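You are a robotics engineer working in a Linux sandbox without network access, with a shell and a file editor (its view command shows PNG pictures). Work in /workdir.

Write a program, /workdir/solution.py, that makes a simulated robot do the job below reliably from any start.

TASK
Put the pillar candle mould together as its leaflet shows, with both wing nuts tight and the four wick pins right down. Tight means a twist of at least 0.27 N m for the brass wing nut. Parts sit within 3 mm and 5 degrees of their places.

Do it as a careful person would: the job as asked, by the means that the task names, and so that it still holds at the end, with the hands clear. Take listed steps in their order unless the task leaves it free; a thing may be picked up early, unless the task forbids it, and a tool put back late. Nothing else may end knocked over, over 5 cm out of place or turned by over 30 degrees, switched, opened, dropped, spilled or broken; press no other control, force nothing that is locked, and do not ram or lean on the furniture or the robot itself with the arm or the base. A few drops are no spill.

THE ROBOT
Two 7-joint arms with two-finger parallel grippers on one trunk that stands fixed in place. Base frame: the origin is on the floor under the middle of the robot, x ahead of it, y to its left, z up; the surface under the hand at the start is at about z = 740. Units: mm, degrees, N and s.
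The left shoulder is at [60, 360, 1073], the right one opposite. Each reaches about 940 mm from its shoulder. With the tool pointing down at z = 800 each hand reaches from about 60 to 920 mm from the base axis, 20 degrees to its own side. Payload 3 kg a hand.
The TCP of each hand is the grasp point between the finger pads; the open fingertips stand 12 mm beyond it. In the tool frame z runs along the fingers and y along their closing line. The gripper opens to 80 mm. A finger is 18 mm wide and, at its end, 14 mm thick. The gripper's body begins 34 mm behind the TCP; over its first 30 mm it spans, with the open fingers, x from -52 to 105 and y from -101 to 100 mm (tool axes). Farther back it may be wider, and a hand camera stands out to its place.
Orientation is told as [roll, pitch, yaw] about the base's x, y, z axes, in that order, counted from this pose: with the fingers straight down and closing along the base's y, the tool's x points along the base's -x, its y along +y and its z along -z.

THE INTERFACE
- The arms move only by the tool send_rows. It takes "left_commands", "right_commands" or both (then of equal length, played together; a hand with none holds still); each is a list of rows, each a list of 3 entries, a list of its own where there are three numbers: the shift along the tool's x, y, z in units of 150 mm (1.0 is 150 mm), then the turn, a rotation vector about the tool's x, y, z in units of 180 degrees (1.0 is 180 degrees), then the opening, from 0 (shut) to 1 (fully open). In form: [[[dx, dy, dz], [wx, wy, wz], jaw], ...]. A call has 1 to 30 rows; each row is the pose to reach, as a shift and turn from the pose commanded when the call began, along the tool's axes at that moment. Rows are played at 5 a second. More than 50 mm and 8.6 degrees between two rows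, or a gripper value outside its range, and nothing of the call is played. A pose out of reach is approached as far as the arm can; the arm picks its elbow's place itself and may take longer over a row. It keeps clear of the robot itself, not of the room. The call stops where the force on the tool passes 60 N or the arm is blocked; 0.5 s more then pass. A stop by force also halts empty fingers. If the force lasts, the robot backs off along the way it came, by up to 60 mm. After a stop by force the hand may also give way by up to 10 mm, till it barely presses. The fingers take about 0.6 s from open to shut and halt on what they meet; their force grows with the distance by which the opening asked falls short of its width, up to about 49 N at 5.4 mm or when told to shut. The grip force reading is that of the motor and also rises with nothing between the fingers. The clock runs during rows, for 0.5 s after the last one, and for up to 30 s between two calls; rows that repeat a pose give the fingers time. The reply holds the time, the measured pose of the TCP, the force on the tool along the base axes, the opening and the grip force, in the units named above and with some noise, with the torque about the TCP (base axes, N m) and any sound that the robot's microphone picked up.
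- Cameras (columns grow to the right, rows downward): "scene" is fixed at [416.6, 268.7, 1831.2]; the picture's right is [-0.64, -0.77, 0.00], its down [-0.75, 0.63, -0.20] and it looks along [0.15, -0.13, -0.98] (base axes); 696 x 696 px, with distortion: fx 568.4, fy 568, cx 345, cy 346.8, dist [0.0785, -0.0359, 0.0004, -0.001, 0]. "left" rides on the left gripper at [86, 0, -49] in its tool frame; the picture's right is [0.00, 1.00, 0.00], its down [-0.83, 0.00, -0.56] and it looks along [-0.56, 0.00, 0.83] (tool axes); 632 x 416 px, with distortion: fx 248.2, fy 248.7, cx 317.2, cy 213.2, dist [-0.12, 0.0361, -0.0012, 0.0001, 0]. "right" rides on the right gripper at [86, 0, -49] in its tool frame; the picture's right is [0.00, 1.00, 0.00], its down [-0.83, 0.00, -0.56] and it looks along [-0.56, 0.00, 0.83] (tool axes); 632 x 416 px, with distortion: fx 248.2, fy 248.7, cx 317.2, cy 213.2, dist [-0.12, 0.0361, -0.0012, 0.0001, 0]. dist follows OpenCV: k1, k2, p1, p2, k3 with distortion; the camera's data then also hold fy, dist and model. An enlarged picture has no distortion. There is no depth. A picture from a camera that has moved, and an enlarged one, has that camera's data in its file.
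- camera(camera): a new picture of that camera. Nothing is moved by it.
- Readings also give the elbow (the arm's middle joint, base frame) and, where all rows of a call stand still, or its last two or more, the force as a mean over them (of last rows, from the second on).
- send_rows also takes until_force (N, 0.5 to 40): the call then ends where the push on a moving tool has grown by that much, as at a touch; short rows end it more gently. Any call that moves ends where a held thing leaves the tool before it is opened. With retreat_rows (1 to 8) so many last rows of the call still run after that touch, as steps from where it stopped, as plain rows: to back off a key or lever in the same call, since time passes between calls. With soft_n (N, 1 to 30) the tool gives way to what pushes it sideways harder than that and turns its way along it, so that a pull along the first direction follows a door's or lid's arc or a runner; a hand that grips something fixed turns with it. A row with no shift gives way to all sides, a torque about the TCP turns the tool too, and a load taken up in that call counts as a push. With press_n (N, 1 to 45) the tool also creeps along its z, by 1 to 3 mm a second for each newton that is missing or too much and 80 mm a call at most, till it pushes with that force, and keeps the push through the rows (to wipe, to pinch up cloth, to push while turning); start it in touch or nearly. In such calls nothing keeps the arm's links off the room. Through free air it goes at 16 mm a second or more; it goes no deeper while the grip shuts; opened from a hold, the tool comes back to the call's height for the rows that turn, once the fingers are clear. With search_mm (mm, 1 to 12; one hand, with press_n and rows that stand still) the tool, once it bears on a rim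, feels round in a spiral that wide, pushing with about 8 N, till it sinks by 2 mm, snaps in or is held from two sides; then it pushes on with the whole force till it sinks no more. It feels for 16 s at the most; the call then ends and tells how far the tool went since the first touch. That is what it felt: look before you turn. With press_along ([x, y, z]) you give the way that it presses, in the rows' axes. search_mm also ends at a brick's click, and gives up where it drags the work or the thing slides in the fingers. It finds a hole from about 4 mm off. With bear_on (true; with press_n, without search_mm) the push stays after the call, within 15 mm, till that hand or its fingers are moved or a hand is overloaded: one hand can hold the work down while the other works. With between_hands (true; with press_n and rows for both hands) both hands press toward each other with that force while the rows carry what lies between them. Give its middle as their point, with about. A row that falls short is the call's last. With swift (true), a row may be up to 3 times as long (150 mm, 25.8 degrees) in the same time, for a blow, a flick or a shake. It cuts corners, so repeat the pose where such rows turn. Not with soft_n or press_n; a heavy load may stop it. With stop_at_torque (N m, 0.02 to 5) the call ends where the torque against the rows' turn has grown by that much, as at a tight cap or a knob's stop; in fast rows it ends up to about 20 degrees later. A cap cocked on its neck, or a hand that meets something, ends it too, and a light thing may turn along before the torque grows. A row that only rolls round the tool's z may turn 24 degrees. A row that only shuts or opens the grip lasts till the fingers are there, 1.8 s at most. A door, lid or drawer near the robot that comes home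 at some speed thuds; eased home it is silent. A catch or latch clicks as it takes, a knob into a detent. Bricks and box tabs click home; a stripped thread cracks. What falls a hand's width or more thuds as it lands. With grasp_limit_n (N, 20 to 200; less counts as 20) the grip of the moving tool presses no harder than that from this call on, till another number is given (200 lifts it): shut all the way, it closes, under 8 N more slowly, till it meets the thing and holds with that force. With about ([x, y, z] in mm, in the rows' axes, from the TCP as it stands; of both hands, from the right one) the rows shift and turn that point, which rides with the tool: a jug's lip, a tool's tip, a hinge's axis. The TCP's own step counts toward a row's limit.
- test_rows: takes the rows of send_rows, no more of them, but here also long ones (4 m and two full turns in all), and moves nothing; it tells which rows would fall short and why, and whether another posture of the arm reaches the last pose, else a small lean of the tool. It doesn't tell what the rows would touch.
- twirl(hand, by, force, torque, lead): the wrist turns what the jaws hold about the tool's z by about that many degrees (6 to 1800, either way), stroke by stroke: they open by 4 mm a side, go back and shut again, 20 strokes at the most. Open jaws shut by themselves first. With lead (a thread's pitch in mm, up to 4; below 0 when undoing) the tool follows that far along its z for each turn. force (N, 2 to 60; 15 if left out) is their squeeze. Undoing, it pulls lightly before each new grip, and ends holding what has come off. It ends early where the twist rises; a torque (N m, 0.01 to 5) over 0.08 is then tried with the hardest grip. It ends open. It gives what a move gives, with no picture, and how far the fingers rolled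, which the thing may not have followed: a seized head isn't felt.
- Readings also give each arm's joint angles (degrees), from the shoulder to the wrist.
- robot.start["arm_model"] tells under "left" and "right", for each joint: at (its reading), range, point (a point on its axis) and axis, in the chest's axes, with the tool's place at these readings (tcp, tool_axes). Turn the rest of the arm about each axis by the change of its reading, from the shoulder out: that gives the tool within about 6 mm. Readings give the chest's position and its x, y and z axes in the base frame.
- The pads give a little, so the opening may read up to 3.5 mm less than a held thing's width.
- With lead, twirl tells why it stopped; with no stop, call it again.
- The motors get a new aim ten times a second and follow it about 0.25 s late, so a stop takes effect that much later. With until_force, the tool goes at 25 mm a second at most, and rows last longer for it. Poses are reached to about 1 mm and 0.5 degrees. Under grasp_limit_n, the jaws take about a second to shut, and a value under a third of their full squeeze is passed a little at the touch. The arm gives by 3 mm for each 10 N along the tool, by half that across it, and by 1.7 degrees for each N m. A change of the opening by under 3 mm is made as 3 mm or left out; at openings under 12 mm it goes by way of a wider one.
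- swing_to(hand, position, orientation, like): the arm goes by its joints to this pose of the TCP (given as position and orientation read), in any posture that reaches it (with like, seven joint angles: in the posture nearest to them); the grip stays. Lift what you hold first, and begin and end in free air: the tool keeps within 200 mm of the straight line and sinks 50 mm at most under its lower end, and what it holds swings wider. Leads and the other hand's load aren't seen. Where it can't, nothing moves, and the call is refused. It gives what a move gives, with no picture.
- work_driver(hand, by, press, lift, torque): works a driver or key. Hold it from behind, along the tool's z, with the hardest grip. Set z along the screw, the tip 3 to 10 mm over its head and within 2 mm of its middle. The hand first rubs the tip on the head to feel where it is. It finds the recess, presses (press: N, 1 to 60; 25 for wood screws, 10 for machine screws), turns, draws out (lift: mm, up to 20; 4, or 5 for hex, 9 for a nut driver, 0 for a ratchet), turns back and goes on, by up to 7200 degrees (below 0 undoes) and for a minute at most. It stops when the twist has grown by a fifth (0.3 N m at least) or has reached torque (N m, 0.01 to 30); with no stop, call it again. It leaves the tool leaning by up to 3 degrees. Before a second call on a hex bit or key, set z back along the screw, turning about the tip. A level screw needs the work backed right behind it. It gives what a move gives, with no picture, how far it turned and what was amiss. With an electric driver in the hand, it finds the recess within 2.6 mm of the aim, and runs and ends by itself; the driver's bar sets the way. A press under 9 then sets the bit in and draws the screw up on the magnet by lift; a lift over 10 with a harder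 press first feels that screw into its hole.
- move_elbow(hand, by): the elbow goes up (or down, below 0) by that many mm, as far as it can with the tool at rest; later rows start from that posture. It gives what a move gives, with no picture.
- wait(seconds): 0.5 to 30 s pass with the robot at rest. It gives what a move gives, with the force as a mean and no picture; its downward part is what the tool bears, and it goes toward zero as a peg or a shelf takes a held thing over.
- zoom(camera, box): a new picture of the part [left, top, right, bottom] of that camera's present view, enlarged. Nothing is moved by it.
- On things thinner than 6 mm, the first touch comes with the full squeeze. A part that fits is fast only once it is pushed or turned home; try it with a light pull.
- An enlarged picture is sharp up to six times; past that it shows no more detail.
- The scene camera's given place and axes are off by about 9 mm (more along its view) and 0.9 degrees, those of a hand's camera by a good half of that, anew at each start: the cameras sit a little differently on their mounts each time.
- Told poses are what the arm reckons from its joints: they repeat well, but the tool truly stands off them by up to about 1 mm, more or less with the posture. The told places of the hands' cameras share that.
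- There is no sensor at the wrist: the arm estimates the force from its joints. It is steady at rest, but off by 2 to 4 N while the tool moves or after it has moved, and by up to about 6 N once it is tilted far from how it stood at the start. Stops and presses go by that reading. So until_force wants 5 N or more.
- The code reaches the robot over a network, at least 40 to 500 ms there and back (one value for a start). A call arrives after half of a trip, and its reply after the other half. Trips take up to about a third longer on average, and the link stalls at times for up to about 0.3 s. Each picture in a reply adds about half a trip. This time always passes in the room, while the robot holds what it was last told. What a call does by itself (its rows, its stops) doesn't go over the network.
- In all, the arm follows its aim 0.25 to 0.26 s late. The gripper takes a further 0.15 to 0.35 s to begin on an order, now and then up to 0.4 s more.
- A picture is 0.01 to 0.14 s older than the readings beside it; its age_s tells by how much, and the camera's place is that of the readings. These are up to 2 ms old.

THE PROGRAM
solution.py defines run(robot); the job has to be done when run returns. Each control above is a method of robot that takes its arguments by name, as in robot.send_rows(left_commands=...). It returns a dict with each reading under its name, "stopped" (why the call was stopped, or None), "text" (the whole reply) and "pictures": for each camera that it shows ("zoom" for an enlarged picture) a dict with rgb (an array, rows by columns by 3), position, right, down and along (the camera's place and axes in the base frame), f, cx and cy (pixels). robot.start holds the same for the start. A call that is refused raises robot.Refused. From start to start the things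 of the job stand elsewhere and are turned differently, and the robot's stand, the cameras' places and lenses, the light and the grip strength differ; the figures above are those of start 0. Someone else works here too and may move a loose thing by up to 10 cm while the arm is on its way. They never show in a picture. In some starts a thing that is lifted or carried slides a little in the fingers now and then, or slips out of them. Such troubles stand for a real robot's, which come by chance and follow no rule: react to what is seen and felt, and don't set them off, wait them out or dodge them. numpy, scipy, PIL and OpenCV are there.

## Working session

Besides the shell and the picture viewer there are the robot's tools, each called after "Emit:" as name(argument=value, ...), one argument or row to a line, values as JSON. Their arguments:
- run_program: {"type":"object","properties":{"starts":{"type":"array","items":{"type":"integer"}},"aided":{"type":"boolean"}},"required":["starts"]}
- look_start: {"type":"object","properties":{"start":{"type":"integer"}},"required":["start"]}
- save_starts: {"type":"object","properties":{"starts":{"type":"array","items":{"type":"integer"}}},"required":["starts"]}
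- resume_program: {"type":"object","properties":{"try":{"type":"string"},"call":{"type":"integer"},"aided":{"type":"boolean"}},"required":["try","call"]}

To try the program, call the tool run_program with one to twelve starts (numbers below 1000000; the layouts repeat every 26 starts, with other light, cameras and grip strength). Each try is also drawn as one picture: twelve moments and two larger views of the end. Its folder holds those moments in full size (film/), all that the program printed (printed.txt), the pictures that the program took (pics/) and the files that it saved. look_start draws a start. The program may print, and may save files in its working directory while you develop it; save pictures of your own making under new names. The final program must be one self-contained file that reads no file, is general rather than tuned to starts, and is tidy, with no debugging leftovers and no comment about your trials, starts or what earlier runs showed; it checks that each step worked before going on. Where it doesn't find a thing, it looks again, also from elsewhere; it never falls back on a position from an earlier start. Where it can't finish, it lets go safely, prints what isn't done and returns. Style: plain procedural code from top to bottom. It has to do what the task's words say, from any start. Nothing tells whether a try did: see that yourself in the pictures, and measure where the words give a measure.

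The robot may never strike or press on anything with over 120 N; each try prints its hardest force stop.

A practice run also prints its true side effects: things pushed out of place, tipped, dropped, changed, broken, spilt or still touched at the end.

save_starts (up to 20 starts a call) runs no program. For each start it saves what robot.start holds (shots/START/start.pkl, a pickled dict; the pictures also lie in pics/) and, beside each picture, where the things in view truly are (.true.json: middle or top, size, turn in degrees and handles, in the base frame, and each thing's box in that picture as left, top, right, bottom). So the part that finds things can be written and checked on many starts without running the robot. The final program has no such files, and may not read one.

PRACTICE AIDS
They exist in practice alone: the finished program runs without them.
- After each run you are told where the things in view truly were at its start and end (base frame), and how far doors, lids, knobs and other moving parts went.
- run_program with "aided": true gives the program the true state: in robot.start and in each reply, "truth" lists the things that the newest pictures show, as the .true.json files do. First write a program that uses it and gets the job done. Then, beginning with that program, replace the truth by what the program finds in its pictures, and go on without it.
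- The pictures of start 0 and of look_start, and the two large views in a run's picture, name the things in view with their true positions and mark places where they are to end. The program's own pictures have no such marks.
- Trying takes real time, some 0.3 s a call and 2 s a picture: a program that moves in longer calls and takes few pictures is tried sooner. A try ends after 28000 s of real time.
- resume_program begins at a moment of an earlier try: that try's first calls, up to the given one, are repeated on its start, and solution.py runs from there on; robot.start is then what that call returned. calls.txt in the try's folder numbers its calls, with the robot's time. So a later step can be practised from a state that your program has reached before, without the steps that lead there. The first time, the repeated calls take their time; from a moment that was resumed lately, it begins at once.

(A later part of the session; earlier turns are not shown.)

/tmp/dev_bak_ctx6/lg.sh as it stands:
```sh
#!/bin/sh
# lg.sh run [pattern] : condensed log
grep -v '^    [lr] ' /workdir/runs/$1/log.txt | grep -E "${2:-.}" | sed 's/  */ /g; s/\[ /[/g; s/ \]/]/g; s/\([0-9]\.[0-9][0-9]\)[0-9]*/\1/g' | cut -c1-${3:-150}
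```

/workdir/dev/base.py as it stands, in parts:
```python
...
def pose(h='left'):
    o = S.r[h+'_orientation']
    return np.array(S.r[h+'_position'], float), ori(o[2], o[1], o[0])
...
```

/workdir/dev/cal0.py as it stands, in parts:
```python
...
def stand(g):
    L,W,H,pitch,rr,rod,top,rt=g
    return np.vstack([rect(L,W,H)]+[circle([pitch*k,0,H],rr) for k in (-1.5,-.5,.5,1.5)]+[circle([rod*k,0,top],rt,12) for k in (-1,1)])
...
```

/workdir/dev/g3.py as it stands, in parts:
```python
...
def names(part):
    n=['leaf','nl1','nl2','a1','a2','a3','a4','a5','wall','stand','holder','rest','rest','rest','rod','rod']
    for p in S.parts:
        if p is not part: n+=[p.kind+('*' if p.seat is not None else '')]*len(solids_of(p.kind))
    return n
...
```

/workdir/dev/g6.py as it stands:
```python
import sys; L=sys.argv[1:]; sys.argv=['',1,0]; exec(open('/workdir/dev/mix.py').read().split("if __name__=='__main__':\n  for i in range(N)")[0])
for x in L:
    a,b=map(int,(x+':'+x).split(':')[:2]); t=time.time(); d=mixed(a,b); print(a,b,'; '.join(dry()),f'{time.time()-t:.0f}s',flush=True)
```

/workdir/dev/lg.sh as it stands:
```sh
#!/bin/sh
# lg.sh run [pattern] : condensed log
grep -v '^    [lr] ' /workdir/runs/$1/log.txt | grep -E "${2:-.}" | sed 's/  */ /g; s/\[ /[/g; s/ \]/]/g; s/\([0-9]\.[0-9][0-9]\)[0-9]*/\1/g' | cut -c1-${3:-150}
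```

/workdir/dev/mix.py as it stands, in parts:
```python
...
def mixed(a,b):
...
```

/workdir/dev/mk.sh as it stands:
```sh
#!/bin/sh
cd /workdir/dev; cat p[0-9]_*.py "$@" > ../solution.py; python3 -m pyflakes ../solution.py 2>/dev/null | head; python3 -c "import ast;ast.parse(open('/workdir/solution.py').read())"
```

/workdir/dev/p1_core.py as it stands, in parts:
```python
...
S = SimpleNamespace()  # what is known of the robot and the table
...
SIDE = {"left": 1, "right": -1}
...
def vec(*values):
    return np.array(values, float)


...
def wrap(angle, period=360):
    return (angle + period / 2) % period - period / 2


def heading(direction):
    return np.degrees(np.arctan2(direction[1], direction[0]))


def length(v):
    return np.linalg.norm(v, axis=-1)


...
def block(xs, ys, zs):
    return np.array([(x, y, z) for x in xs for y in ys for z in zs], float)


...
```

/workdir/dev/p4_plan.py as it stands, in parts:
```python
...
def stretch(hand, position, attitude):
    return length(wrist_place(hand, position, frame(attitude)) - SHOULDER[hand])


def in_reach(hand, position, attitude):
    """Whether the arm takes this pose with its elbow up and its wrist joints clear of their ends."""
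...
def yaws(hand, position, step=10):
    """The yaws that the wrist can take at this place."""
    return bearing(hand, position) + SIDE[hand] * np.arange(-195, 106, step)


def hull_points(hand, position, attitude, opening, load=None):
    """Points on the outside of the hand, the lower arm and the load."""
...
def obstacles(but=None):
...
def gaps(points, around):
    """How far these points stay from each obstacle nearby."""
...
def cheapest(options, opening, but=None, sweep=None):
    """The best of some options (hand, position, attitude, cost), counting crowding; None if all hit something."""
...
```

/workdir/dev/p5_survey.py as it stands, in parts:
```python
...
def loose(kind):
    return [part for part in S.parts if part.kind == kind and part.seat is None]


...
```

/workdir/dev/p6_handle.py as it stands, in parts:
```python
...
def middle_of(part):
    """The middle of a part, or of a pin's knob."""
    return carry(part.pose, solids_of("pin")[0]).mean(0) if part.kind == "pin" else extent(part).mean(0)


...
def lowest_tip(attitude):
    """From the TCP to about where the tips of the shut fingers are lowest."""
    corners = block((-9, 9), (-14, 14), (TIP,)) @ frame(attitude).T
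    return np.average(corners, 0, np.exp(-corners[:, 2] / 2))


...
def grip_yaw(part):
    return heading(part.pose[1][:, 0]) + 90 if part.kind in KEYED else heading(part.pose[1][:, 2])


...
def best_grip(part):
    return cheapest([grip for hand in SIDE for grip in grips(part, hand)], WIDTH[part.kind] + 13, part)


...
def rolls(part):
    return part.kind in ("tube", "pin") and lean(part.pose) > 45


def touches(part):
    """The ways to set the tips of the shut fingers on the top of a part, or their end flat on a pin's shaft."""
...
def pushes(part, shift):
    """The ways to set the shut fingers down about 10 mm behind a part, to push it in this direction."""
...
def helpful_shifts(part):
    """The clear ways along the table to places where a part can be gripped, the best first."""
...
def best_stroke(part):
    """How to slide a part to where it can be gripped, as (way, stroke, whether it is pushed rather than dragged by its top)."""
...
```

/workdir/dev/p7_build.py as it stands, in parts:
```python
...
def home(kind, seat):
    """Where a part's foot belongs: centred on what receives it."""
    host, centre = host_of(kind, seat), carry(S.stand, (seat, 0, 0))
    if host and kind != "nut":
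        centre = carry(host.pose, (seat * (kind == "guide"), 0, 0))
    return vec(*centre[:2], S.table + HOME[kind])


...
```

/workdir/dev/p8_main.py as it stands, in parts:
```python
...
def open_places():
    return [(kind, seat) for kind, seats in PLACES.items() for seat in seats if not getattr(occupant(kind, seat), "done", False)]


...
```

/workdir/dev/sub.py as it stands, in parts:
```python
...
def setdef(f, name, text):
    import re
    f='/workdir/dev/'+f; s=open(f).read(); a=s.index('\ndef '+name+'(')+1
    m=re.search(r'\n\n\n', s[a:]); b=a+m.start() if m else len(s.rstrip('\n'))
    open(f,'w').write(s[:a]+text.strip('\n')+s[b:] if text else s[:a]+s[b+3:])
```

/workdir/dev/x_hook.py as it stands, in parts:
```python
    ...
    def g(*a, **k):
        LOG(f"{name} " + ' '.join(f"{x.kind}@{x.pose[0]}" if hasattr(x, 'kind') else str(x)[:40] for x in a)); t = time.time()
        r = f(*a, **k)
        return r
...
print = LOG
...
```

```bash
cd /workdir/dev; cat mc.py; cat p5_survey.py; cat > g7.py <<'E'
exec(open('/workdir/dev/g3.py').read().split("for a,b,kind")[0])
for a,b,kind,xy in [(11,11,'guide',(864,-31))]:
  for stage in ('start','late'):
    mixed(a,b); part=min(loose(kind),key=lambda p:length(p.pose[0][:2]-xy))
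    if stage=='late':
      for k,seat in open_places():
        if k==kind and seat==81: break
        p=[q for q in loose(k) if q is not part][0]; p.seat,p.done,p.pose=seat,True,(home(k,seat),S.stand[1])
    print(stage,part.pose[0],'stand',S.stand[0],heading(S.stand[1][:,0]),'holder',S.holder[0],heading(S.holder[1][:,0]),'leaf',np.round(S.scenery[0],2), 'rest',S.plate_rest[0])
    if stage=='start': print([(p.kind,p.pose[0][:2].round().tolist()) for p in S.parts])
    around=obstacles(part); nm=names(part); res=[]
    top = vec(*middle_of(part)[:2], S.table+(17 if kind=='plug' else 15))
    for hand in SIDE:
        for att in block(yaws(hand,top,8),(0,9,-9,15,-15,22,-22,29,-29,36,-36,44,52,60),(0,9,-9,15,-15,22,-22,29,-29,36,-36)):
            p=top-lowest_tip(att); st=stretch(hand,p,att)
            if st>725: continue
            pts=hull_points(hand,p,att,0); near = length(around[:, :2] - pts[0, :2]) < 420 + around[:, 4:6].max(1); g=gaps(pts,around); gm=min(g.min(),pts[:,2].min()-S.table)
            res.append((round(max(st-716,0)*2+max(.5-gm,0),1),hand[0],np.round(att).tolist(),round(st),round(gm),nm[np.nonzero(near)[0][g.argmin()]] if gm==g.min() else 'table',bool(in_reach(hand,p,att))))
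    res.sort(key=lambda x:(x[0],-x[4])); print(a,b,kind,sum(r[0]==0 for r in res))
    for r in res[:25]: print(r)
    print([s[:2].round().tolist() for s in helpful_shifts(part)], best_grip(part), best_stroke(part))
E
python3 g7.py
```

```text
# offline Monte Carlo of the recovery planner: mc.py seed count kinds...
exec(open('/workdir/dev/off.py').read())
import sys,time
rng=np.random.default_rng(int(sys.argv[1]))
import os; NEAR=os.environ.get('NEAR')
class X(Exception): pass
def approach(part,way): raise X(way)
def lay(part,xy,axes):
    part.pose=(np.zeros(3),axes); part.pose=(vec(*xy,S.table)-(*middle_of(part)[:2],extent(part)[:,2].min()),axes)
def scene(s,kind,n):
    for k,v in pickle.load(open(f'/workdir/dev/st{s}.pkl','rb')).items(): setattr(S,k,v)
    S.at={h:PARK[h].copy() for h in SIDE}; S.att={h:vec(0,0,0) for h in SIDE}; S.tight=False; S.balked=[]
    for k,seat in open_places():
        part=loose(k)[rng.integers(len(loose(k)))]
        if k==kind and seat==PLACES[k][n]: return part,seat
        part.seat,part.done=seat,True; part.pose=home(k,seat),S.stand[1]
def recover(part,seat):
    out=[]
    for _ in range(8):
        moved=part
        if not best_grip(part):
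            others=neighbours(part); c=[o for o in others if in_the_way(o,part)]; st=None if c else best_stroke(part)
            if st:
                way,stroke,pushing=st; part.pose=(part.pose[0]+stroke*(1-10*pushing/length(stroke)),part.pose[1])
                out.append(f"{'push' if pushing else 'drag'}{length(stroke):.0f}{way.hand[0]}{way.attitude[1:].astype(int)}"); continue
            if not others: return out+['NOROOM']
            moved=(c or others)[0]
        g=best_grip(moved)
        moved.hand,moved.held=g.hand,chain(inverse((g.position,frame(g.attitude))),moved.pose); S.att[g.hand]=g.attitude
        out.append(f"{'' if moved is part else moved.kind}{g.hand[0]}{g.attitude[1]:.0f}c{g.cost:.0f}")
        if moved is part and best_seating(part,seat): return out+['ok']
        l=cheapest(landings(moved),WIDTH[moved.kind]+11)
        if not l: return out+['NOLAND']
        moved.pose=chain((l.position,frame(l.attitude)),moved.held); moved.held=None; a=lean(moved.pose); out.append(f">{a:.0f}")
        xy=middle_of(moved)[:2]; top=heading(moved.pose[1][:,2])
        if a<FALLS_UPRIGHT[moved.kind]+5: lay(moved,xy,turn('z',heading(moved.pose[1][:,0])))
        elif a<105: lay(moved,xy,turn('ZYZ',(top,87 if moved.kind=='pin' else 90,71)))
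    return out+['LOOP']
if __name__=='__main__':
  for kind in sys.argv[3:]:
    for i in range(int(sys.argv[2])):
        s=int(rng.choice(list(range(1,16))+[26])); part,seat=scene(s,kind,rng.integers(len(PLACES[kind]))); p0=part.pose[0]; part.hand='left'
        while True:
            xy=(p0+rng.choice([0,rng.uniform()])*(home(kind,seat)-p0))[:2]+rng.normal(0,55,2)
            if NEAR: xy=home(kind,seat)[:2]+rng.normal(0,55,2)
            sl={'plug':[90,180],'guide':[90,180,180],'tube':[90],'nut':[90],'pin':[87],'plate':[0]}[kind]; sl=rng.choice(sl)
            lay(part,xy,turn('ZYZ',(rng.uniform(0,360),sl,rng.choice([71,109]))))
            if gaps(extent(part),obstacles(part)).min()>0 and carry(inverse(S.bench), part.pose[0])[1] < S.bench_width - 20: break
        t=time.time(); rel=carry(inverse(S.stand),middle_of(part))[:2]
        print(kind,i,s,sl,xy.round().astype(int),rel.round().astype(int),' '.join(recover(part,seat)),f'{time.time()-t:.0f}s',flush=True)


# ---------------------------------------------------------------- getting to know the table

LOOKOUTS = (((560, 150, 1100), (0, 15, 0)), ((540, 380, 1080), (0, 15, 0)), ((750, 380, 1080), (0, 10, 0)),
            ((700, 30, 1080), (-20, 10, 0)), ((540, -40, 1080), (-10, 15, 0)))
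SHIFTS = ((0, 0, 0), (-70, 60, -20), (-30, -40, -50))  # of the lookouts, for further looks


def go(hand, position=None, attitude=None, **options):
    stopped = move(hand, position, attitude, **options)
    if stopped:
        raise Trouble("the arm stopped on its way: " + stopped)


def look_round(shift=(0, 0, 0)):
    """Pictures of the whole work place from high above."""
    views = []
    for position, attitude in LOOKOUTS:
        go("left", vec(*position) + shift, attitude)
        views.append(look("left"))
    return views


def silhouettes(but=None):
    """The solids of the parts, as they may hide something in a picture."""
    return [carry(part.pose, solid) for part in S.parts if part is not but for solid in solids_of(part.kind)]


def stand_edges(views, spread, reach):
    """The stand's edges in those of the pictures that show it well."""
    fits = [fit([view], SHAPES["stand"], S.stand, spread, reach, rods(S.stand) + silhouettes()) for view in views]
    return [match for _, quality, matches in fits if quality > 0.6 for match in matches]


def calibrate_left(views):
    """Finds the stand, the table's height and how the left camera sits on its hand."""
    matches = stand_edges(views, (10, 10, 10, 0.7, 0.7, 3), 25)
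    S.stand = solve_mount("left", matches, S.stand, vec(30, 30, 30, 5))
    for yaw in (-180, -90, 0, 80):
        go("left", vec(*S.stand[0][:2], S.at["left"][2]), (yaw, 0, 0))
        go("left", S.stand[0] + 175 * UP)
        matches += stand_edges([look("left"), look("left", S.stand[0] + STAND_TOP * UP, 70)], (3, 3, 3, 0.5, 0.5, 1), 6)
    S.stand = solve_mount("left", matches, S.stand, vec(30, 30, 30, 5))
    set_jaws("left", 0)
    go("left", carry(S.stand, (RODS[0], 0, 175)), (0, 0, 0))
    go("left", carry(S.stand, (RODS[0], 0, ROD_TOP + TIP + 20)))
    if not move("left", S.at["left"] - 50 * UP, step=2.5, until_force=7):
        raise Trouble("the stand's rod is not where it was seen")
    S.table = S.at["left"][2] - TIP - ROD_TOP
    go("left", S.at["left"] + 50 * UP)
    S.stand = solve_mount("left", matches, (vec(*S.stand[0][:2], S.table), S.stand[1]), vec(5, 5, 0.01, 2))
    S.jaw["left"] = 80
    for yaw in heading(S.stand[1][:, 0]) + vec(-90, 90):
        go("left", S.stand[0] + 160 * UP, (yaw, 0, 0))
        go("left", S.stand[0] + 50 * UP)
        matches += stand_edges([look("left"), look("left", S.stand[0] + STAND_TOP * UP, 45)], (1, 1, 1, 0.2, 0.2, 0.5), 3)
        go("left", S.stand[0] + 160 * UP)
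    S.stand = solve_mount("left", matches, S.stand, vec(5, 5, 0.01, 2))
    S.calibrated.add("left")
    for view in views:
        view.eye = nudged(view.told, S.mount_error["left"])


def calibrate_right():
    target, views = carry(S.stand, (SEATS[-1], 0, 40)), []
    for vantage in vantages("right", target):
        travel("right", vantage.position, vantage.attitude)
        views += [look("right"), look("right", target, 80)]
    matches = stand_edges(views, (10, 10, 10, 0.7, 0.7, 1), 20)
    learn_wood(views[0])
    if matches:
        solve_mount("right", matches, S.stand, np.full(4, 0.01))
        S.calibrated.add("right")


def new_part(kind, pose):
    """held is the pose in the tool's frame, seat the place in the mould, sure whether the pose can be trusted."""
    S.parts.append(SimpleNamespace(kind=kind, pose=pose, held=None, hand=None, seat=None, done=False, sure=kind != "nut"))


def loose(kind):
    return [part for part in S.parts if part.kind == kind and part.seat is None]


def map_scenery(leaflet):
    """Notes as obstacles the leaflet, the neighbours' leaflets and things on both sides of it, and the wall."""
    def area(near, far, right, left, top):
        return slab(S.bench, ((far - near) / 2, (left - right) / 2), top, (foot + (near + far) / 2, (left + right) / 2))
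    foot, edge = carry(inverse(S.bench), leaflet[0])[0], S.bench_width
    facing = S.bench[0], S.bench[1] @ turn("z", -90)
    S.scenery = [slab(leaflet, (215, 74), 139, (0, 71), slope=1.77),
                 *(slab(facing, (250, 72), 135, (x, foot + 70), slope=1.83) for x in (380, -edge - 320)),
                 area(-165, 0, -230, -44, 28), area(-310, -185, -230, -63, 80), area(-340, 100, -600, -230, 125),
                 area(-330, -160, edge + 50, edge + 500, 28), area(-160, 100, edge + 50, edge + 500, 60),
                 area(195, 300, -600, edge + 500, 150)]


def find_things(views):
    """Notes all the parts and the things round them. Returns False if the pictures do not show all."""
    S.bench, S.bench_width = find_bench(views)
    leaflet, quality, _ = fit(views, SHAPES["leaflet"], find_bar(views, "leaflet", 5)[1], (10, 10, 0.1, 0.1, 0.1, 2), 25)
    holder_score, S.holder = find_holder(views)
    plate_score, S.plate_rest = find_bar(views, "plate", PLATE_ON_REST)
    print("SCORE leaflet holder plate", quality, holder_score, plate_score)
    found = [("plate", S.plate_rest)] + [("pin", upright([*xy, S.table + PIN_IN_HOLDER])) for _, xy in pins_in_holder(views)]
    for kind in ("plug", "tube", "nut", "guide"):
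        found += [(kind, upright([*xy, S.table])) for score, xy in spot(views, kind)[:len(PLACES[kind])] if score > 0.3]
        print("SCORE", kind, [(round(s, 2), p.round().tolist()) for s, p in spot(views, kind)[:len(PLACES[kind]) + 1]])
    if min(quality, holder_score, plate_score) < 0.45 or len(found) < sum(map(len, PLACES.values())):
        return False
    for kind, pose in found:
        new_part(kind, pose)
    map_scenery(leaflet)
    S.laid_out, S.first_tones = found, [np.log(view.soft + 12) for view in views[:len(LOOKOUTS)]]
    return True


def survey():
    go("right", PARK["right"], (0, 0, 0))
    views = []
    for shift in SHIFTS:
        views += look_round(shift)
        if "left" not in S.calibrated:
            learn_wood(views[0])
            S.bench, S.bench_width = find_bench(views)
            score, S.stand = find_bar(views, "stand", STAND_TOP)
            print("SCORE stand", score)
            if score < 0.4:
                continue
            calibrate_left(views)
        if find_things(views):
            return calibrate_right()
    raise Trouble("not all parts of the mould are to be seen")
start [864.38 -30.68 734.  ] stand [689.62 191.07 734.  ] -86.89668898216715 holder [693. -67. 734.] -168.0 leaf [974.64 211.75   0.05  -1.   215.    74.     0.   873.     1.77] rest [845. 213. 746.]
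[('plate', [845.0, 213.0]), ('pin', [762.0, -56.0]), ('pin', [715.0, -61.0]), ('pin', [672.0, -71.0]), ('pin', [633.0, -78.0]), ('plug', [570.0, 230.0]), ('plug', [578.0, 340.0]), ('plug', [830.0, 410.0]), ('plug', [413.0, 375.0]), ('tube', [582.0, 428.0]), ('tube', [604.0, 503.0]), ('tube', [764.0, 342.0]), ('tube', [805.0, 499.0]), ('nut', [488.0, 270.0]), ('nut', [553.0, 128.0]), ('guide', [864.0, -31.0]), ('guide', [836.0, -134.0]), ('guide', [746.0, 9.0]), ('guide', [553.0, -126.0])]
11 11 guide 0
(np.float32(2.5), 'r', [177.0, 29.0, 9.0], 715, -2, 'pin', True)
(np.float32(3.1), 'r', [145.0, 15.0, 29.0], 714, -3, 'pin', True)
(np.float32(3.2), 'r', [177.0, 36.0, -9.0], 715, -3, 'pin', True)
(np.float32(3.2), 'r', [41.0, -29.0, 9.0], 714, -3, 'pin', True)
(np.float32(3.3), 'r', [193.0, 29.0, 15.0], 713, -3, 'pin', True)
(np.float32(3.6), 'r', [201.0, 29.0, 0.0], 714, -3, 'pin', True)
(np.float32(3.6), 'r', [201.0, 29.0, 15.0], 715, -3, 'pin', True)
(np.float32(3.6), 'r', [193.0, 29.0, 0.0], 715, -3, 'pin', True)
(np.float32(3.6), 'r', [193.0, 29.0, 9.0], 714, -3, 'pin', True)
(np.float32(3.7), 'r', [217.0, 29.0, -9.0], 714, -3, 'pin', False)
(np.float32(3.7), 'r', [185.0, 29.0, 9.0], 714, -3, 'pin', True)
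(np.float32(3.8), 'r', [33.0, -29.0, 9.0], 713, -3, 'holder', True)
(np.float32(3.8), 'r', [-31.0, -15.0, -29.0], 715, -3, 'pin', True)
(np.float64(4.0), 'r', [-23.0, -22.0, -22.0], 716, -3, 'pin', False)
(np.float32(4.1), 'r', [209.0, 29.0, -15.0], 713, -4, 'pin', True)
(np.float32(4.1), 'r', [153.0, 29.0, 22.0], 709, -4, 'pin', True)
(np.float32(4.3), 'r', [209.0, 29.0, -9.0], 714, -4, 'pin', True)
(np.float32(4.3), 'r', [185.0, 36.0, -15.0], 715, -4, 'pin', True)
(np.float32(4.4), 'r', [161.0, 29.0, 15.0], 715, -4, 'pin', True)
(np.float32(4.4), 'r', [-39.0, -22.0, -29.0], 709, -4, 'pin', False)
(np.float64(4.5), 'r', [153.0, 22.0, 22.0], 716, -3, 'pin', False)
(np.float32(4.5), 'r', [169.0, 36.0, 9.0], 709, -4, 'pin', True)
(np.float32(4.5), 'r', [-39.0, -15.0, -29.0], 714, -4, 'pin', True)
(np.float64(4.6), 'r', [161.0, 22.0, 22.0], 716, -4, 'pin', False)
(np.float32(4.7), 'r', [217.0, 36.0, -22.0], 701, -4, 'pin', False)
[[-50.0, 62.0], [-29.0, 75.0], [-67.0, 43.0], [-25.0, 31.0], [4.0, -80.0], [-101.0, -82.0], [29.0, -75.0], [-43.0, -67.0], [-62.0, -50.0], [2.0, -40.0], [-155.0, -126.0]] None (namespace(hand='right', position=array([857.9 , -25.31, 767.35]), attitude=array([185.26,  22.  ,  22.  ]), cost=np.float64(102.28319232760988), gap=np.float32(1.7818604)), array([  2.17, -39.94,   0.  ]), False)
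late [864.38 -30.68 734.  ] stand [689.62 191.07 734.  ] -86.89668898216715 holder [693. -67. 734.] -168.0 leaf [974.64 211.75   0.05  -1.   215.    74.     0.   873.     1.77] rest [845. 213. 746.]
11 11 guide 0
(np.float32(2.5), 'r', [177.0, 29.0, 9.0], 715, -2, 'pin', True)
(np.float32(3.1), 'r', [145.0, 15.0, 29.0], 714, -3, 'pin', True)
(np.float32(3.2), 'r', [177.0, 36.0, -9.0], 715, -3, 'pin', True)
(np.float32(3.2), 'r', [41.0, -29.0, 9.0], 714, -3, 'pin', True)
(np.float32(3.3), 'r', [193.0, 29.0, 15.0], 713, -3, 'pin', True)
(np.float32(3.5), 'r', [-23.0, -36.0, -15.0], 709, -3, 'pin', False)
(np.float32(3.6), 'r', [201.0, 29.0, 0.0], 714, -3, 'pin', True)
(np.float32(3.6), 'r', [201.0, 29.0, 15.0], 715, -3, 'pin', True)
(np.float32(3.6), 'r', [193.0, 29.0, 0.0], 715, -3, 'pin', True)
(np.float32(3.6), 'r', [193.0, 29.0, 9.0], 714, -3, 'pin', True)
(np.float32(3.7), 'r', [217.0, 29.0, -9.0], 714, -3, 'pin', False)
(np.float32(3.7), 'r', [185.0, 29.0, 9.0], 714, -3, 'pin', True)
(np.float32(3.8), 'r', [33.0, -29.0, 9.0], 713, -3, 'holder', True)
(np.float32(3.8), 'r', [-31.0, -15.0, -29.0], 715, -3, 'pin', True)
(np.float64(4.0), 'r', [-23.0, -22.0, -22.0], 716, -3, 'pin', False)
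(np.float32(4.1), 'r', [209.0, 29.0, -15.0], 713, -4, 'pin', True)
(np.float32(4.1), 'r', [153.0, 29.0, 22.0], 709, -4, 'pin', True)
(np.float32(4.3), 'r', [209.0, 29.0, -9.0], 714, -4, 'pin', True)
(np.float32(4.3), 'r', [185.0, 36.0, -15.0], 715, -4, 'pin', True)
(np.float32(4.4), 'r', [161.0, 29.0, 15.0], 715, -4, 'pin', True)
(np.float32(4.4), 'r', [-39.0, -22.0, -29.0], 709, -4, 'pin', False)
(np.float64(4.5), 'r', [153.0, 22.0, 22.0], 716, -3, 'pin', False)
(np.float32(4.5), 'r', [169.0, 36.0, 9.0], 709, -4, 'pin', True)
(np.float32(4.5), 'r', [-39.0, -15.0, -29.0], 714, -4, 'pin', True)
(np.float64(4.6), 'r', [161.0, 22.0, 22.0], 716, -4, 'pin', False)
[[-82.0, 101.0], [-67.0, 43.0], [-271.0, 72.0], [-47.0, 121.0], [-50.0, 62.0], [-29.0, 75.0], [-126.0, 33.0], [-71.0, -109.0], [-33.0, -126.0], [4.0, -80.0], [-21.0, -77.0], [-43.0, -67.0], [-101.0, -82.0], [29.0, -75.0], [-62.0, -50.0], [2.0, -40.0], [-155.0, -126.0]] None None
```

View /workdir/shots/11/pics/000_scene.png

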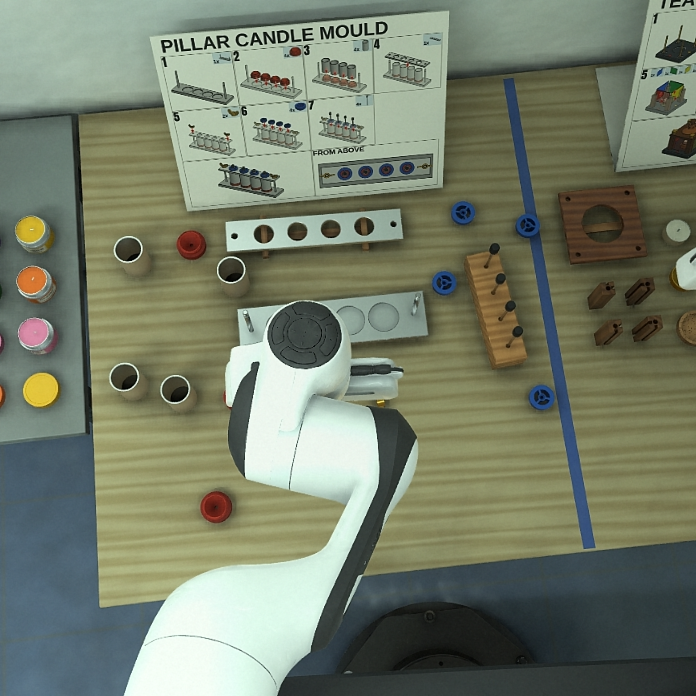

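```bash
cd /workdir/dev; cat mix1.txt mix2.txt o1.txt o2.txt; nproc; cat sub.py; cat sm.sh
```

```text
8 9 d830  7s
4 15 d799  8s
4 7 d784  7s
9 14 d802 nut[582 249]d534 push140r l-20c7 >20 l0c1 ok 8s
5 2 d834  9s
15 7 d897 plug[957 391]d897 NOROOM; nut[565 117]d560 push140l l50c18 >10 l0c0 ok; guide[ 877 -163]d841 drag80r r0c61 >0 l0c0 ok 23s
5 1 d841  9s
8 2 d788  6s
3 11 d858  6s
15 7 d897 plug[957 391]d897 NOROOM; nut[552  27]d594 push50l l50c18 >10 l0c0 ok; guide[ 877 -163]d841 drag80r r0c61 >0 l0c0 ok 22s
15 12 d896 plug[879 624]d860 drag80l l0c11 ok; guide[906  65]d896 NOROOM 18s
6 1 d841  7s
4 10 d807 nut[642 -59]d655 drag80l l-15c8 >25 l0c0 ok 17s
4 11 d900 guide[900 -35]d900 NOROOM 21s
14 9 d857  7s
11 9 d775  7s
4 14 d804 nut[627 -22]d660 drag80l l-20c7 >20 l0c0 ok 20s
10 13 d828  8s
12 4 d921 plug[981 347]d921 NOROOM 9s
13 12 d819  5s
3 14 d854  5s
8 10 d850  6s
7 15 d839  5s
5 13 d855  8s
26 14 d853  6s
3 1 d813  5s
12 3 d930 skip 0s
9 6 d829  6s
7 12 d820  5s
11 15 d768  7s
5 6 d865 guide[ 898 -147]d865 drag80r r0c61 >0 l0c0 ok 21s
2 9 d839  6s
14 5 d803  5s
3 12 d794 HOLDr 4s
8 9 d830  6s
10 9 d852  9s
2 3 d867  7s
12 4 d921 plug[981 347]d921 NOROOM 11s
13 14 d874  7s
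12 6 d852  7s
2 9 d839  6s
8 15 d827  5s
14 13 d810  5s
26 8 d863  6s
13 2 d806  6s
5 13 d855  9s
5 6 d865 guide[ 898 -147]d865 drag80r r0c61 >0 l0c0 ok 24s
14 1 d848  6s
26 5 d809  5s
7 15 d839  6s
7 10 d861  6s
9 26 d821 nut[597 233]d552 push50r l-20c6 >20 l0c0 ok 7s
14 15 d853  6s
2 11 d948 skip 0s
2 9 d839  6s
7 26 d884  7s
4 8 d862  9s
14 2 d814  5s
8 13 d808  9s
8 1 d821  7s
11 6 d790  8s
10 12 d878 HOLDr; guide[869  20]d878 drag40r l20c9 ok 17s
26 12 d843  6s
2 3 d867  7s
5 1 d841  9s
9 10 d813  6s
15 26 d927 skip 0s
4 9 d791  7s
13 11 d884  7s
1 2 d825  7s
9 5 d800  5s
8 6 d817  7s
26 5 d809  5s
14 3 d903  5s
4 5 d795 nut[573  63]d592 drag80l l-20c7 >20 l0c0 ok 19s
26 7 d825  5s
1 26 d904 plug[961 442]d904 NOROOM 18s
8 2 d788  6s
11 4 d819  9s
13 10 d865  6s
1 2 d825  6s
14 26 d902  6s
9 14 d802  5s
1 13 d848  6s
11 14 d769  7s
8 2 d788  5s
8 1 d821  6s
8 14 d870  6s
11 2 d764  8s
6 12 d898 guide[888 -12]d898 NOROOM 17s
6 6  7s
8 8 guide[ 892 -174]d853 drag80r[-15  22] r0c61 >0 l0c0 ok 19s
10 10  10s
11 11 guide[864 -31]d869 NOROOM 44s
12 12 HOLDr 7s
15 15 plug[938 418]d880 drag40l[-9 36] l-20c30 ok; guide[ 888 -139]d857 drag80r[22 29] r-20c70 >0 l0c0 ok 38s
15 7 plug[957 391]d897 tubel0c0 >0 NOROOM; guide[ 877 -163]d841 drag80r[-15  15] r0c61 >0 l0c0 ok 40s
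15 12 plug[879 624]d860 drag80l[ 0 36] l0c11 ok; guide[906  65]d896 NOROOM 18s
4 11 nut[705   0]d739 drag130l[-15   9] l-20c6 >20 l0c0 ok; guide[900 -35]d900 NOROOM 38s
1 26 plug[961 442]d904 tubel0c0 >0 NOROOM 38s
6 12 guide[888 -12]d898 NOROOM 14s
2
def sub(f, a, b):
    f='/workdir/dev/'+f; s=open(f).read(); assert s.count(a)==1, (f,a,s.count(a)); open(f,'w').write(s.replace(a,b))
def setdef(f, name, text):
    import re
    f='/workdir/dev/'+f; s=open(f).read(); a=s.index('\ndef '+name+'(')+1
    m=re.search(r'\n\n\n', s[a:]); b=a+m.start() if m else len(s.rstrip('\n'))
    open(f,'w').write(s[:a]+text.strip('\n')+s[b:] if text else s[:a]+s[b+3:])
#!/bin/sh
for d in /workdir/runs/$1_*; do r=$(basename $d); echo "== $r"; ./lg.sh $r "Setback|Stopped|Not done|put together|STATE end|TWIST|While|draw_in|unwind|not in its|DROP|AFTER [0-9s]" 100 | grep -v "AFTER seen True" | sed -E 's/the arm stopped on its way: //; s/STATE //; s/Setback: (the )?/!/; s/TWIST ([0-9.-]*) .*\] (-?[0-9]*).*/T\1@\2/; s/draw_in (\w+)@\[([0-9]+)[.0-9]* (-?[0-9]+).*/draw \1 \2 \3/; s/DROP (\w+).*/D/; s/has left the fingers/lost/; s/^AFTER .* (-?[0-9]+:[0-9.]+) True.*/A\1/; s/stopped in row [0-9]+ \((.)\w+ hand\): the force on the tool.*/force \1/' | uniq -c | sed -E 's/^ *1 //; s/^ +//' | head -${2:-45} | tr '\n' ';'; grep -o " T[0-9]* c" $d/log.txt | tail -1; done
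```

```bash
cd /workdir/dev; mkdir -p bak11; cp p[0-9]_*.py bak11/; python3 - <<'E'
from sub import *
setdef('p6_handle.py','best_stroke','''
def best_stroke(part):
    """How to slide a part to where it can be gripped, as (way, stroke, whether it is pushed rather than dragged by its top)."""
    shifts, around = helpful_shifts(part), obstacles(part)
    for shift in shifts[:20]:
        stroke = shift * (1 + 10 / length(shift))
        way = cheapest(pushes(part, shift), 0, part, stroke)
        if way and cheapest([(way.hand, way.position, way.attitude, 0)], 0):
            return way, stroke, True
    ways = [way for way in touches(part) if in_reach(*way[:3]) and gaps(hull_points(*way[:3], 0), around).min() > 0.5]
    shifts = [shift for shift in shifts if not rolls(part) or abs(wrap(heading(shift) - grip_yaw(part), 180)) < 5]
    for shift in shifts + [25 * shift / length(shift) for shift in shifts]:
        way = cheapest(ways, 0, part, shift)
        if way:
            return way, shift, False
    return None
''')
E
(python3 g6.py 11 15 8 15:12 > o1.txt 2>&1 &) ; python3 g6.py 12 4:11 6:12 15:7 1:26 > o2.txt 2>&1; cat o1.txt o2.txt; cat x_dr.py
```

```text
11 11 guide[864 -31]d869 drag40r[22 22] r-20c115 >0 l0c0 ok 21s
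15 15 plug[938 418]d880 drag40l[-9 36] l-20c30 ok; guide[ 888 -139]d857 drag80r[22 29] r-20c70 >0 l0c0 ok 21s
8 8 guide[ 892 -174]d853 drag80r[-15  22] r0c61 >0 l0c0 ok 18s
15 12 plug[879 624]d860 drag80l[ 0 36] l0c11 ok; nut[550 189]d519 push90l[-25   0] l45c19 >15 l0c0 ok; guide[906  65]d896 NOROOM 20s
12 12 HOLDr 7s
4 11 nut[693   5]d726 drag130l[-15  15] l-15c7 >25 l0c0 ok; guide[900 -35]d900 NOROOM 35s
6 12 guide[888 -12]d898 NOROOM 12s
15 7 plug[957 391]d897 tubel0c0 >0 NOROOM; guide[ 877 -163]d841 drag80r[-15  15] r0c61 >0 l0c0 ok 26s
1 26 plug[961 442]d904 tubel0c0 >0 drag25l[ 52 -22] drag40l[-9 36] l-30c7 >0 l0c0 ok 19s

LIMIT[:] = 1500, 9
def trial(part, centre, tilt, roll, delta, pre, opening=0, back=0):
    head = heading(centre - part.pose[0]) if length(centre - part.pose[0]) > 12 else 90
    head = 90 if head > 0 else -90
    stroke = 35 * turn('z', head)[:, 0]
    def place(att):
        top = vec(*middle_of(part)[:2], min(extent(part)[:, 2].max(), floor_under(part) + 17))
        if opening:
            e = block((0,), (-opening / 2, opening / 2), (TIP,)) @ frame(att).T
            return top - e[e[:, 2].argmax()] - back * stroke / 35
        return top - lowest_tip(att) - back * stroke / 35
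    opts = []
    for r in {roll, -roll}:
        L = heading(-frame((0, tilt, r))[:, 2]) if tilt or r else 0
        for d in {delta, -delta}:
            for k in (-360, 0, 360):
                att = vec(wrap(head + d - L) + k, tilt, r); opts.append(('left', place(att), att, 0))
    way = cheapest(opts, opening, part, stroke)
    if not way: return LOG('DR none', tilt, roll, delta)
    S.jaw['left'] = 60
    approach(part, way); p0 = part.pose[0].copy(); pos = place(way.attitude); z0 = pos[2]
    set_jaws('left', opening); go('left', pos + 14 * UP); f0 = reading('left', 'contact_force')[2]
    move('left', pos - 12 * UP, step=3, until_force=7)
    zt = S.at['left'][2]; pos[2] = zt - pre
    go('left', pos); f1 = reading('left', 'contact_force')[2]
    go('left', pos + stroke, step=5, until_force=25); f2 = reading('left', 'contact_force')[2]; z2 = reading('left', 'position')[2]
    go('left', S.at['left'] + 60 * UP); set_jaws('left', 60)
    ok = False
    for share in (1, 0, 0.5):
        part.pose = upright(p0 + share * stroke)
        v = look('left', extent(part), 40)
        if sight(part, [v], (8, 8, .2, .1, .1, 3), 16, needed=0.7): ok = True; break
    if not ok: confirm(part)
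    LOG(f"DR {part.kind} t{tilt} r{roll} d{delta} pre{pre} o{opening} b{back}: touch{zt-z0:.1f} end{z2-z0:.1f} F{f1-f0:.1f} {f2-f0:.1f} moved {((part.pose[0]-p0)@turn('z',head))[:2].round()} lean{lean(part.pose):.0f}")
def run(robot):
    load_state(robot, STATE)
    for kind, trials in PLAN:
        part = min(loose(kind), key=lambda one: getattr(best_grip(one), "cost", 2000))
        for _ in range(3):
            try: take(part); set_down(part); break
            except Trouble as e: LOG('DR', e); look_things_over()
        centre = part.pose[0].copy()
        for t in trials:
            try: trial(part, centre, *t)
            except Trouble as e: LOG('DR trouble', e); clear_hand('left'); confirm(part)
            if lean(part.pose) > 10: break
STATE = '049_start11/plug'
PLAN = [('guide', [(0,0,0,2),(-30,0,0,2),(30,0,0,2),(0,30,0,2),(0,30,0,4),(0,15,0,3),(15,30,0,2),(15,30,0,4),(15,30,50,4),(22,30,0,4),(22,30,50,4),(8,30,0,4),(-15,20,0,4),(-15,20,50,4),(0,25,0,2,24),(0,25,60,2,24),(15,30,0,4,0,9),(15,30,50,4,0,9),(15,36,0,4,0,4),(30,15,0,4),(30,15,50,4)]),
        ('plug', [(0,36,0,2),(0,36,0,4),(0,36,50,2),(0,36,0,4,0,-8),(15,36,0,3,0,-8),(15,36,0,3),(0,36,0,3,0,-4)])]
```

```bash
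cd /workdir/dev; sed -i "s/for a,b,kind,xy in \[(11,11,'guide',(864,-31))\]/for a,b,kind,xy in [(15,12,'guide',(906,65)),(4,11,'guide',(900,-35)),(6,12,'guide',(888,-12)),(15,7,'plug',(957,391))]/; s/res\[:25\]/res[:4]/; /if stage=='start': print/d" g7.py; python3 g7.py | cut -c1-330
```

```text
start [906.46  65.02 749.3 ] stand [620.98 311.76 749.3 ] -83.63014832111914 holder [765.68  40.89 749.3 ] -162.0 leaf [898.41 341.27   0.11  -0.99 215.    74.     0.   888.3    1.77] rest [769.23 360.5  761.3 ]
15 12 guide 0
(np.float64(16.3), 'l', [-206.0, 44.0, 22.0], 717, -15, 'leaf', False)
(np.float64(20.2), 'l', [50.0, -29.0, 36.0], 722, -8, 'pin', False)
(np.float64(20.2), 'l', [-198.0, 44.0, 15.0], 717, -17, 'leaf', False)
(np.float32(20.8), 'l', [-214.0, 44.0, 29.0], 715, -20, 'holder', False)
[] None None
late [906.46  65.02 749.3 ] stand [620.98 311.76 749.3 ] -83.63014832111914 holder [765.68  40.89 749.3 ] -162.0 leaf [898.41 341.27   0.11  -0.99 215.    74.     0.   888.3    1.77] rest [769.23 360.5  761.3 ]
15 12 guide 0
(np.float64(16.3), 'l', [-206.0, 44.0, 22.0], 717, -15, 'leaf', False)
(np.float64(20.2), 'l', [50.0, -29.0, 36.0], 722, -8, 'pin', False)
(np.float64(20.2), 'l', [-198.0, 44.0, 15.0], 717, -17, 'leaf', False)
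(np.float32(20.8), 'l', [-214.0, 44.0, 29.0], 715, -20, 'holder', False)
[] None None
start [899.97 -35.46 745.8 ] stand [703.4  201.08 745.8 ] -93.80354672277038 holder [ 735.79 -116.1   745.8 ] -8.999999999999996 leaf [973.23 234.82   0.05  -1.   215.    74.     0.   884.8    1.77] rest [818.89 224.57 757.8 ]
4 11 guide 0
(np.float64(16.4), 'r', [192.0, 52.0, -15.0], 719, -11, 'holder', False)
(np.float64(16.7), 'r', [216.0, 44.0, -22.0], 721, -7, 'holder', False)
(np.float64(17.2), 'r', [216.0, 44.0, -36.0], 722, -6, 'pin', False)
(np.float64(17.2), 'r', [208.0, 44.0, -15.0], 721, -6, 'pin', False)
[[-32.0, 126.0], [-126.0, -32.0]] None None
late [899.97 -35.46 745.8 ] stand [703.4  201.08 745.8 ] -93.80354672277038 holder [ 735.79 -116.1   745.8 ] -8.999999999999996 leaf [973.23 234.82   0.05  -1.   215.    74.     0.   884.8    1.77] rest [818.89 224.57 757.8 ]
4 11 guide 0
(np.float64(16.4), 'r', [192.0, 52.0, -15.0], 719, -11, 'holder', False)
(np.float64(16.7), 'r', [216.0, 44.0, -22.0], 721, -7, 'holder', False)
(np.float64(17.2), 'r', [216.0, 44.0, -36.0], 722, -6, 'pin', False)
(np.float64(17.2), 'r', [208.0, 44.0, -15.0], 721, -6, 'pin', False)
[[-100.0, 83.0], [-121.0, 48.0], [-130.0, 9.0], [-69.0, 110.0], [-32.0, 126.0], [-74.0, 30.0], [-80.0, 5.0]] None None
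start [887.86 -12.42 733.  ] stand [595.36 329.96 733.  ] -87.58010771532618 holder [692.99 -37.64 733.  ] -164.0 leaf [900.55 322.51   0.12  -0.99 215.    74.     0.   872.     1.77] rest [758.89 252.84 745.  ]
6 12 guide 0
(np.float64(18.9), 'r', [194.0, 52.0, -15.0], 720, -11, 'a2', False)
(np.float64(19.9), 'r', [194.0, 52.0, -22.0], 723, -5, 'pin', False)
(np.float64(20.1), 'r', [194.0, 60.0, -22.0], 719, -14, 'holder', False)
(np.float64(20.3), 'r', [210.0, 44.0, -29.0], 724, -3, 'pin', False)
[[-108.0, 72.0], [-81.0, 102.0], [-50.0, 63.0]] None None
late [887.86 -12.42 733.  ] stand [595.36 329.96 733.  ] -87.58010771532618 holder [692.99 -37.64 733.  ] -164.0 leaf [900.55 322.51   0.12  -0.99 215.    74.     0.   872.     1.77] rest [758.89 252.84 745.  ]
6 12 guide 0
(np.float64(18.9), 'r', [194.0, 52.0, -15.0], 720, -11, 'a2', False)
(np.float64(19.9), 'r', [194.0, 52.0, -22.0], 723, -5, 'pin', False)
(np.float64(20.1), 'r', [194.0, 60.0, -22.0], 719, -14, 'holder', False)
(np.float64(20.3), 'r', [210.0, 44.0, -29.0], 724, -3, 'pin', False)
[[-108.0, 72.0], [-81.0, 102.0], [-50.0, 63.0]] None None
start [956.76 390.99 749.3 ] stand [644.02 133.93 749.3 ] -94.63014832111914 holder [ 734.38 -159.58  749.3 ] -173.0 leaf [921.99 109.96  -0.08  -1.   215.    74.     0.   888.3    1.77] rest [798.85 153.48 761.3 ]
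15 7 plug 0
(np.float32(5.1), 'l', [-169.0, 52.0, -36.0], 714, -5, 'tube', True)
(np.float32(5.7), 'l', [-177.0, 52.0, -29.0], 715, -5, 'tube', True)
(np.float64(7.3), 'l', [-161.0, 44.0, -36.0], 716, -7, 'tube', False)
(np.float32(7.3), 'l', [-185.0, 52.0, -15.0], 713, -7, 'tube', True)
[[-120.0, 50.0]] None None
late [956.76 390.99 749.3 ] stand [644.02 133.93 749.3 ] -94.63014832111914 holder [ 734.38 -159.58  749.3 ] -173.0 leaf [921.99 109.96  -0.08  -1.   215.    74.     0.   888.3    1.77] rest [798.85 153.48 761.3 ]
15 7 plug 0
(np.float32(5.1), 'l', [-169.0, 52.0, -36.0], 714, -5, 'tube', True)
(np.float32(5.7), 'l', [-177.0, 52.0, -29.0], 715, -5, 'tube', True)
(np.float64(7.3), 'l', [-161.0, 44.0, -36.0], 716, -7, 'tube', False)
(np.float32(7.3), 'l', [-185.0, 52.0, -15.0], 713, -7, 'tube', True)
[[-120.0, 50.0]] None None
```

```bash
cd /workdir/dev; cat > final.sh <<'E'
#!/bin/sh
cd /workdir/dev; cat p[0-9]_*.py | grep -v -E '^\s*print\("[A-Z]{2,}' > ../solution.py; python3 -m pyflakes ../solution.py 2>/dev/null | head; python3 -c "import ast;ast.parse(open('/workdir/solution.py').read())"; wc ../solution.py
E
chmod +x final.sh; ./final.sh; grep -n "print(" ../solution.py; sed -i 's/^DROPS = .*/DROPS = ()/' x_run.py; ./mk.sh x_hook.py x_run.py; df -h /workdir | tail -1
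```

```text
 1989 12638 94921 ../solution.py
1812:                print("While putting down:", trouble)
1840:            print("A", kind, "is not in its place.")
1974:            print("Setback:", trouble)
1987:        print("Stopped:", trouble)
1989:    print("Not done: " + ", ".join(missing) if missing else "The mould is put together.")
/dev/vda        252G   19G   63G  23% /
```

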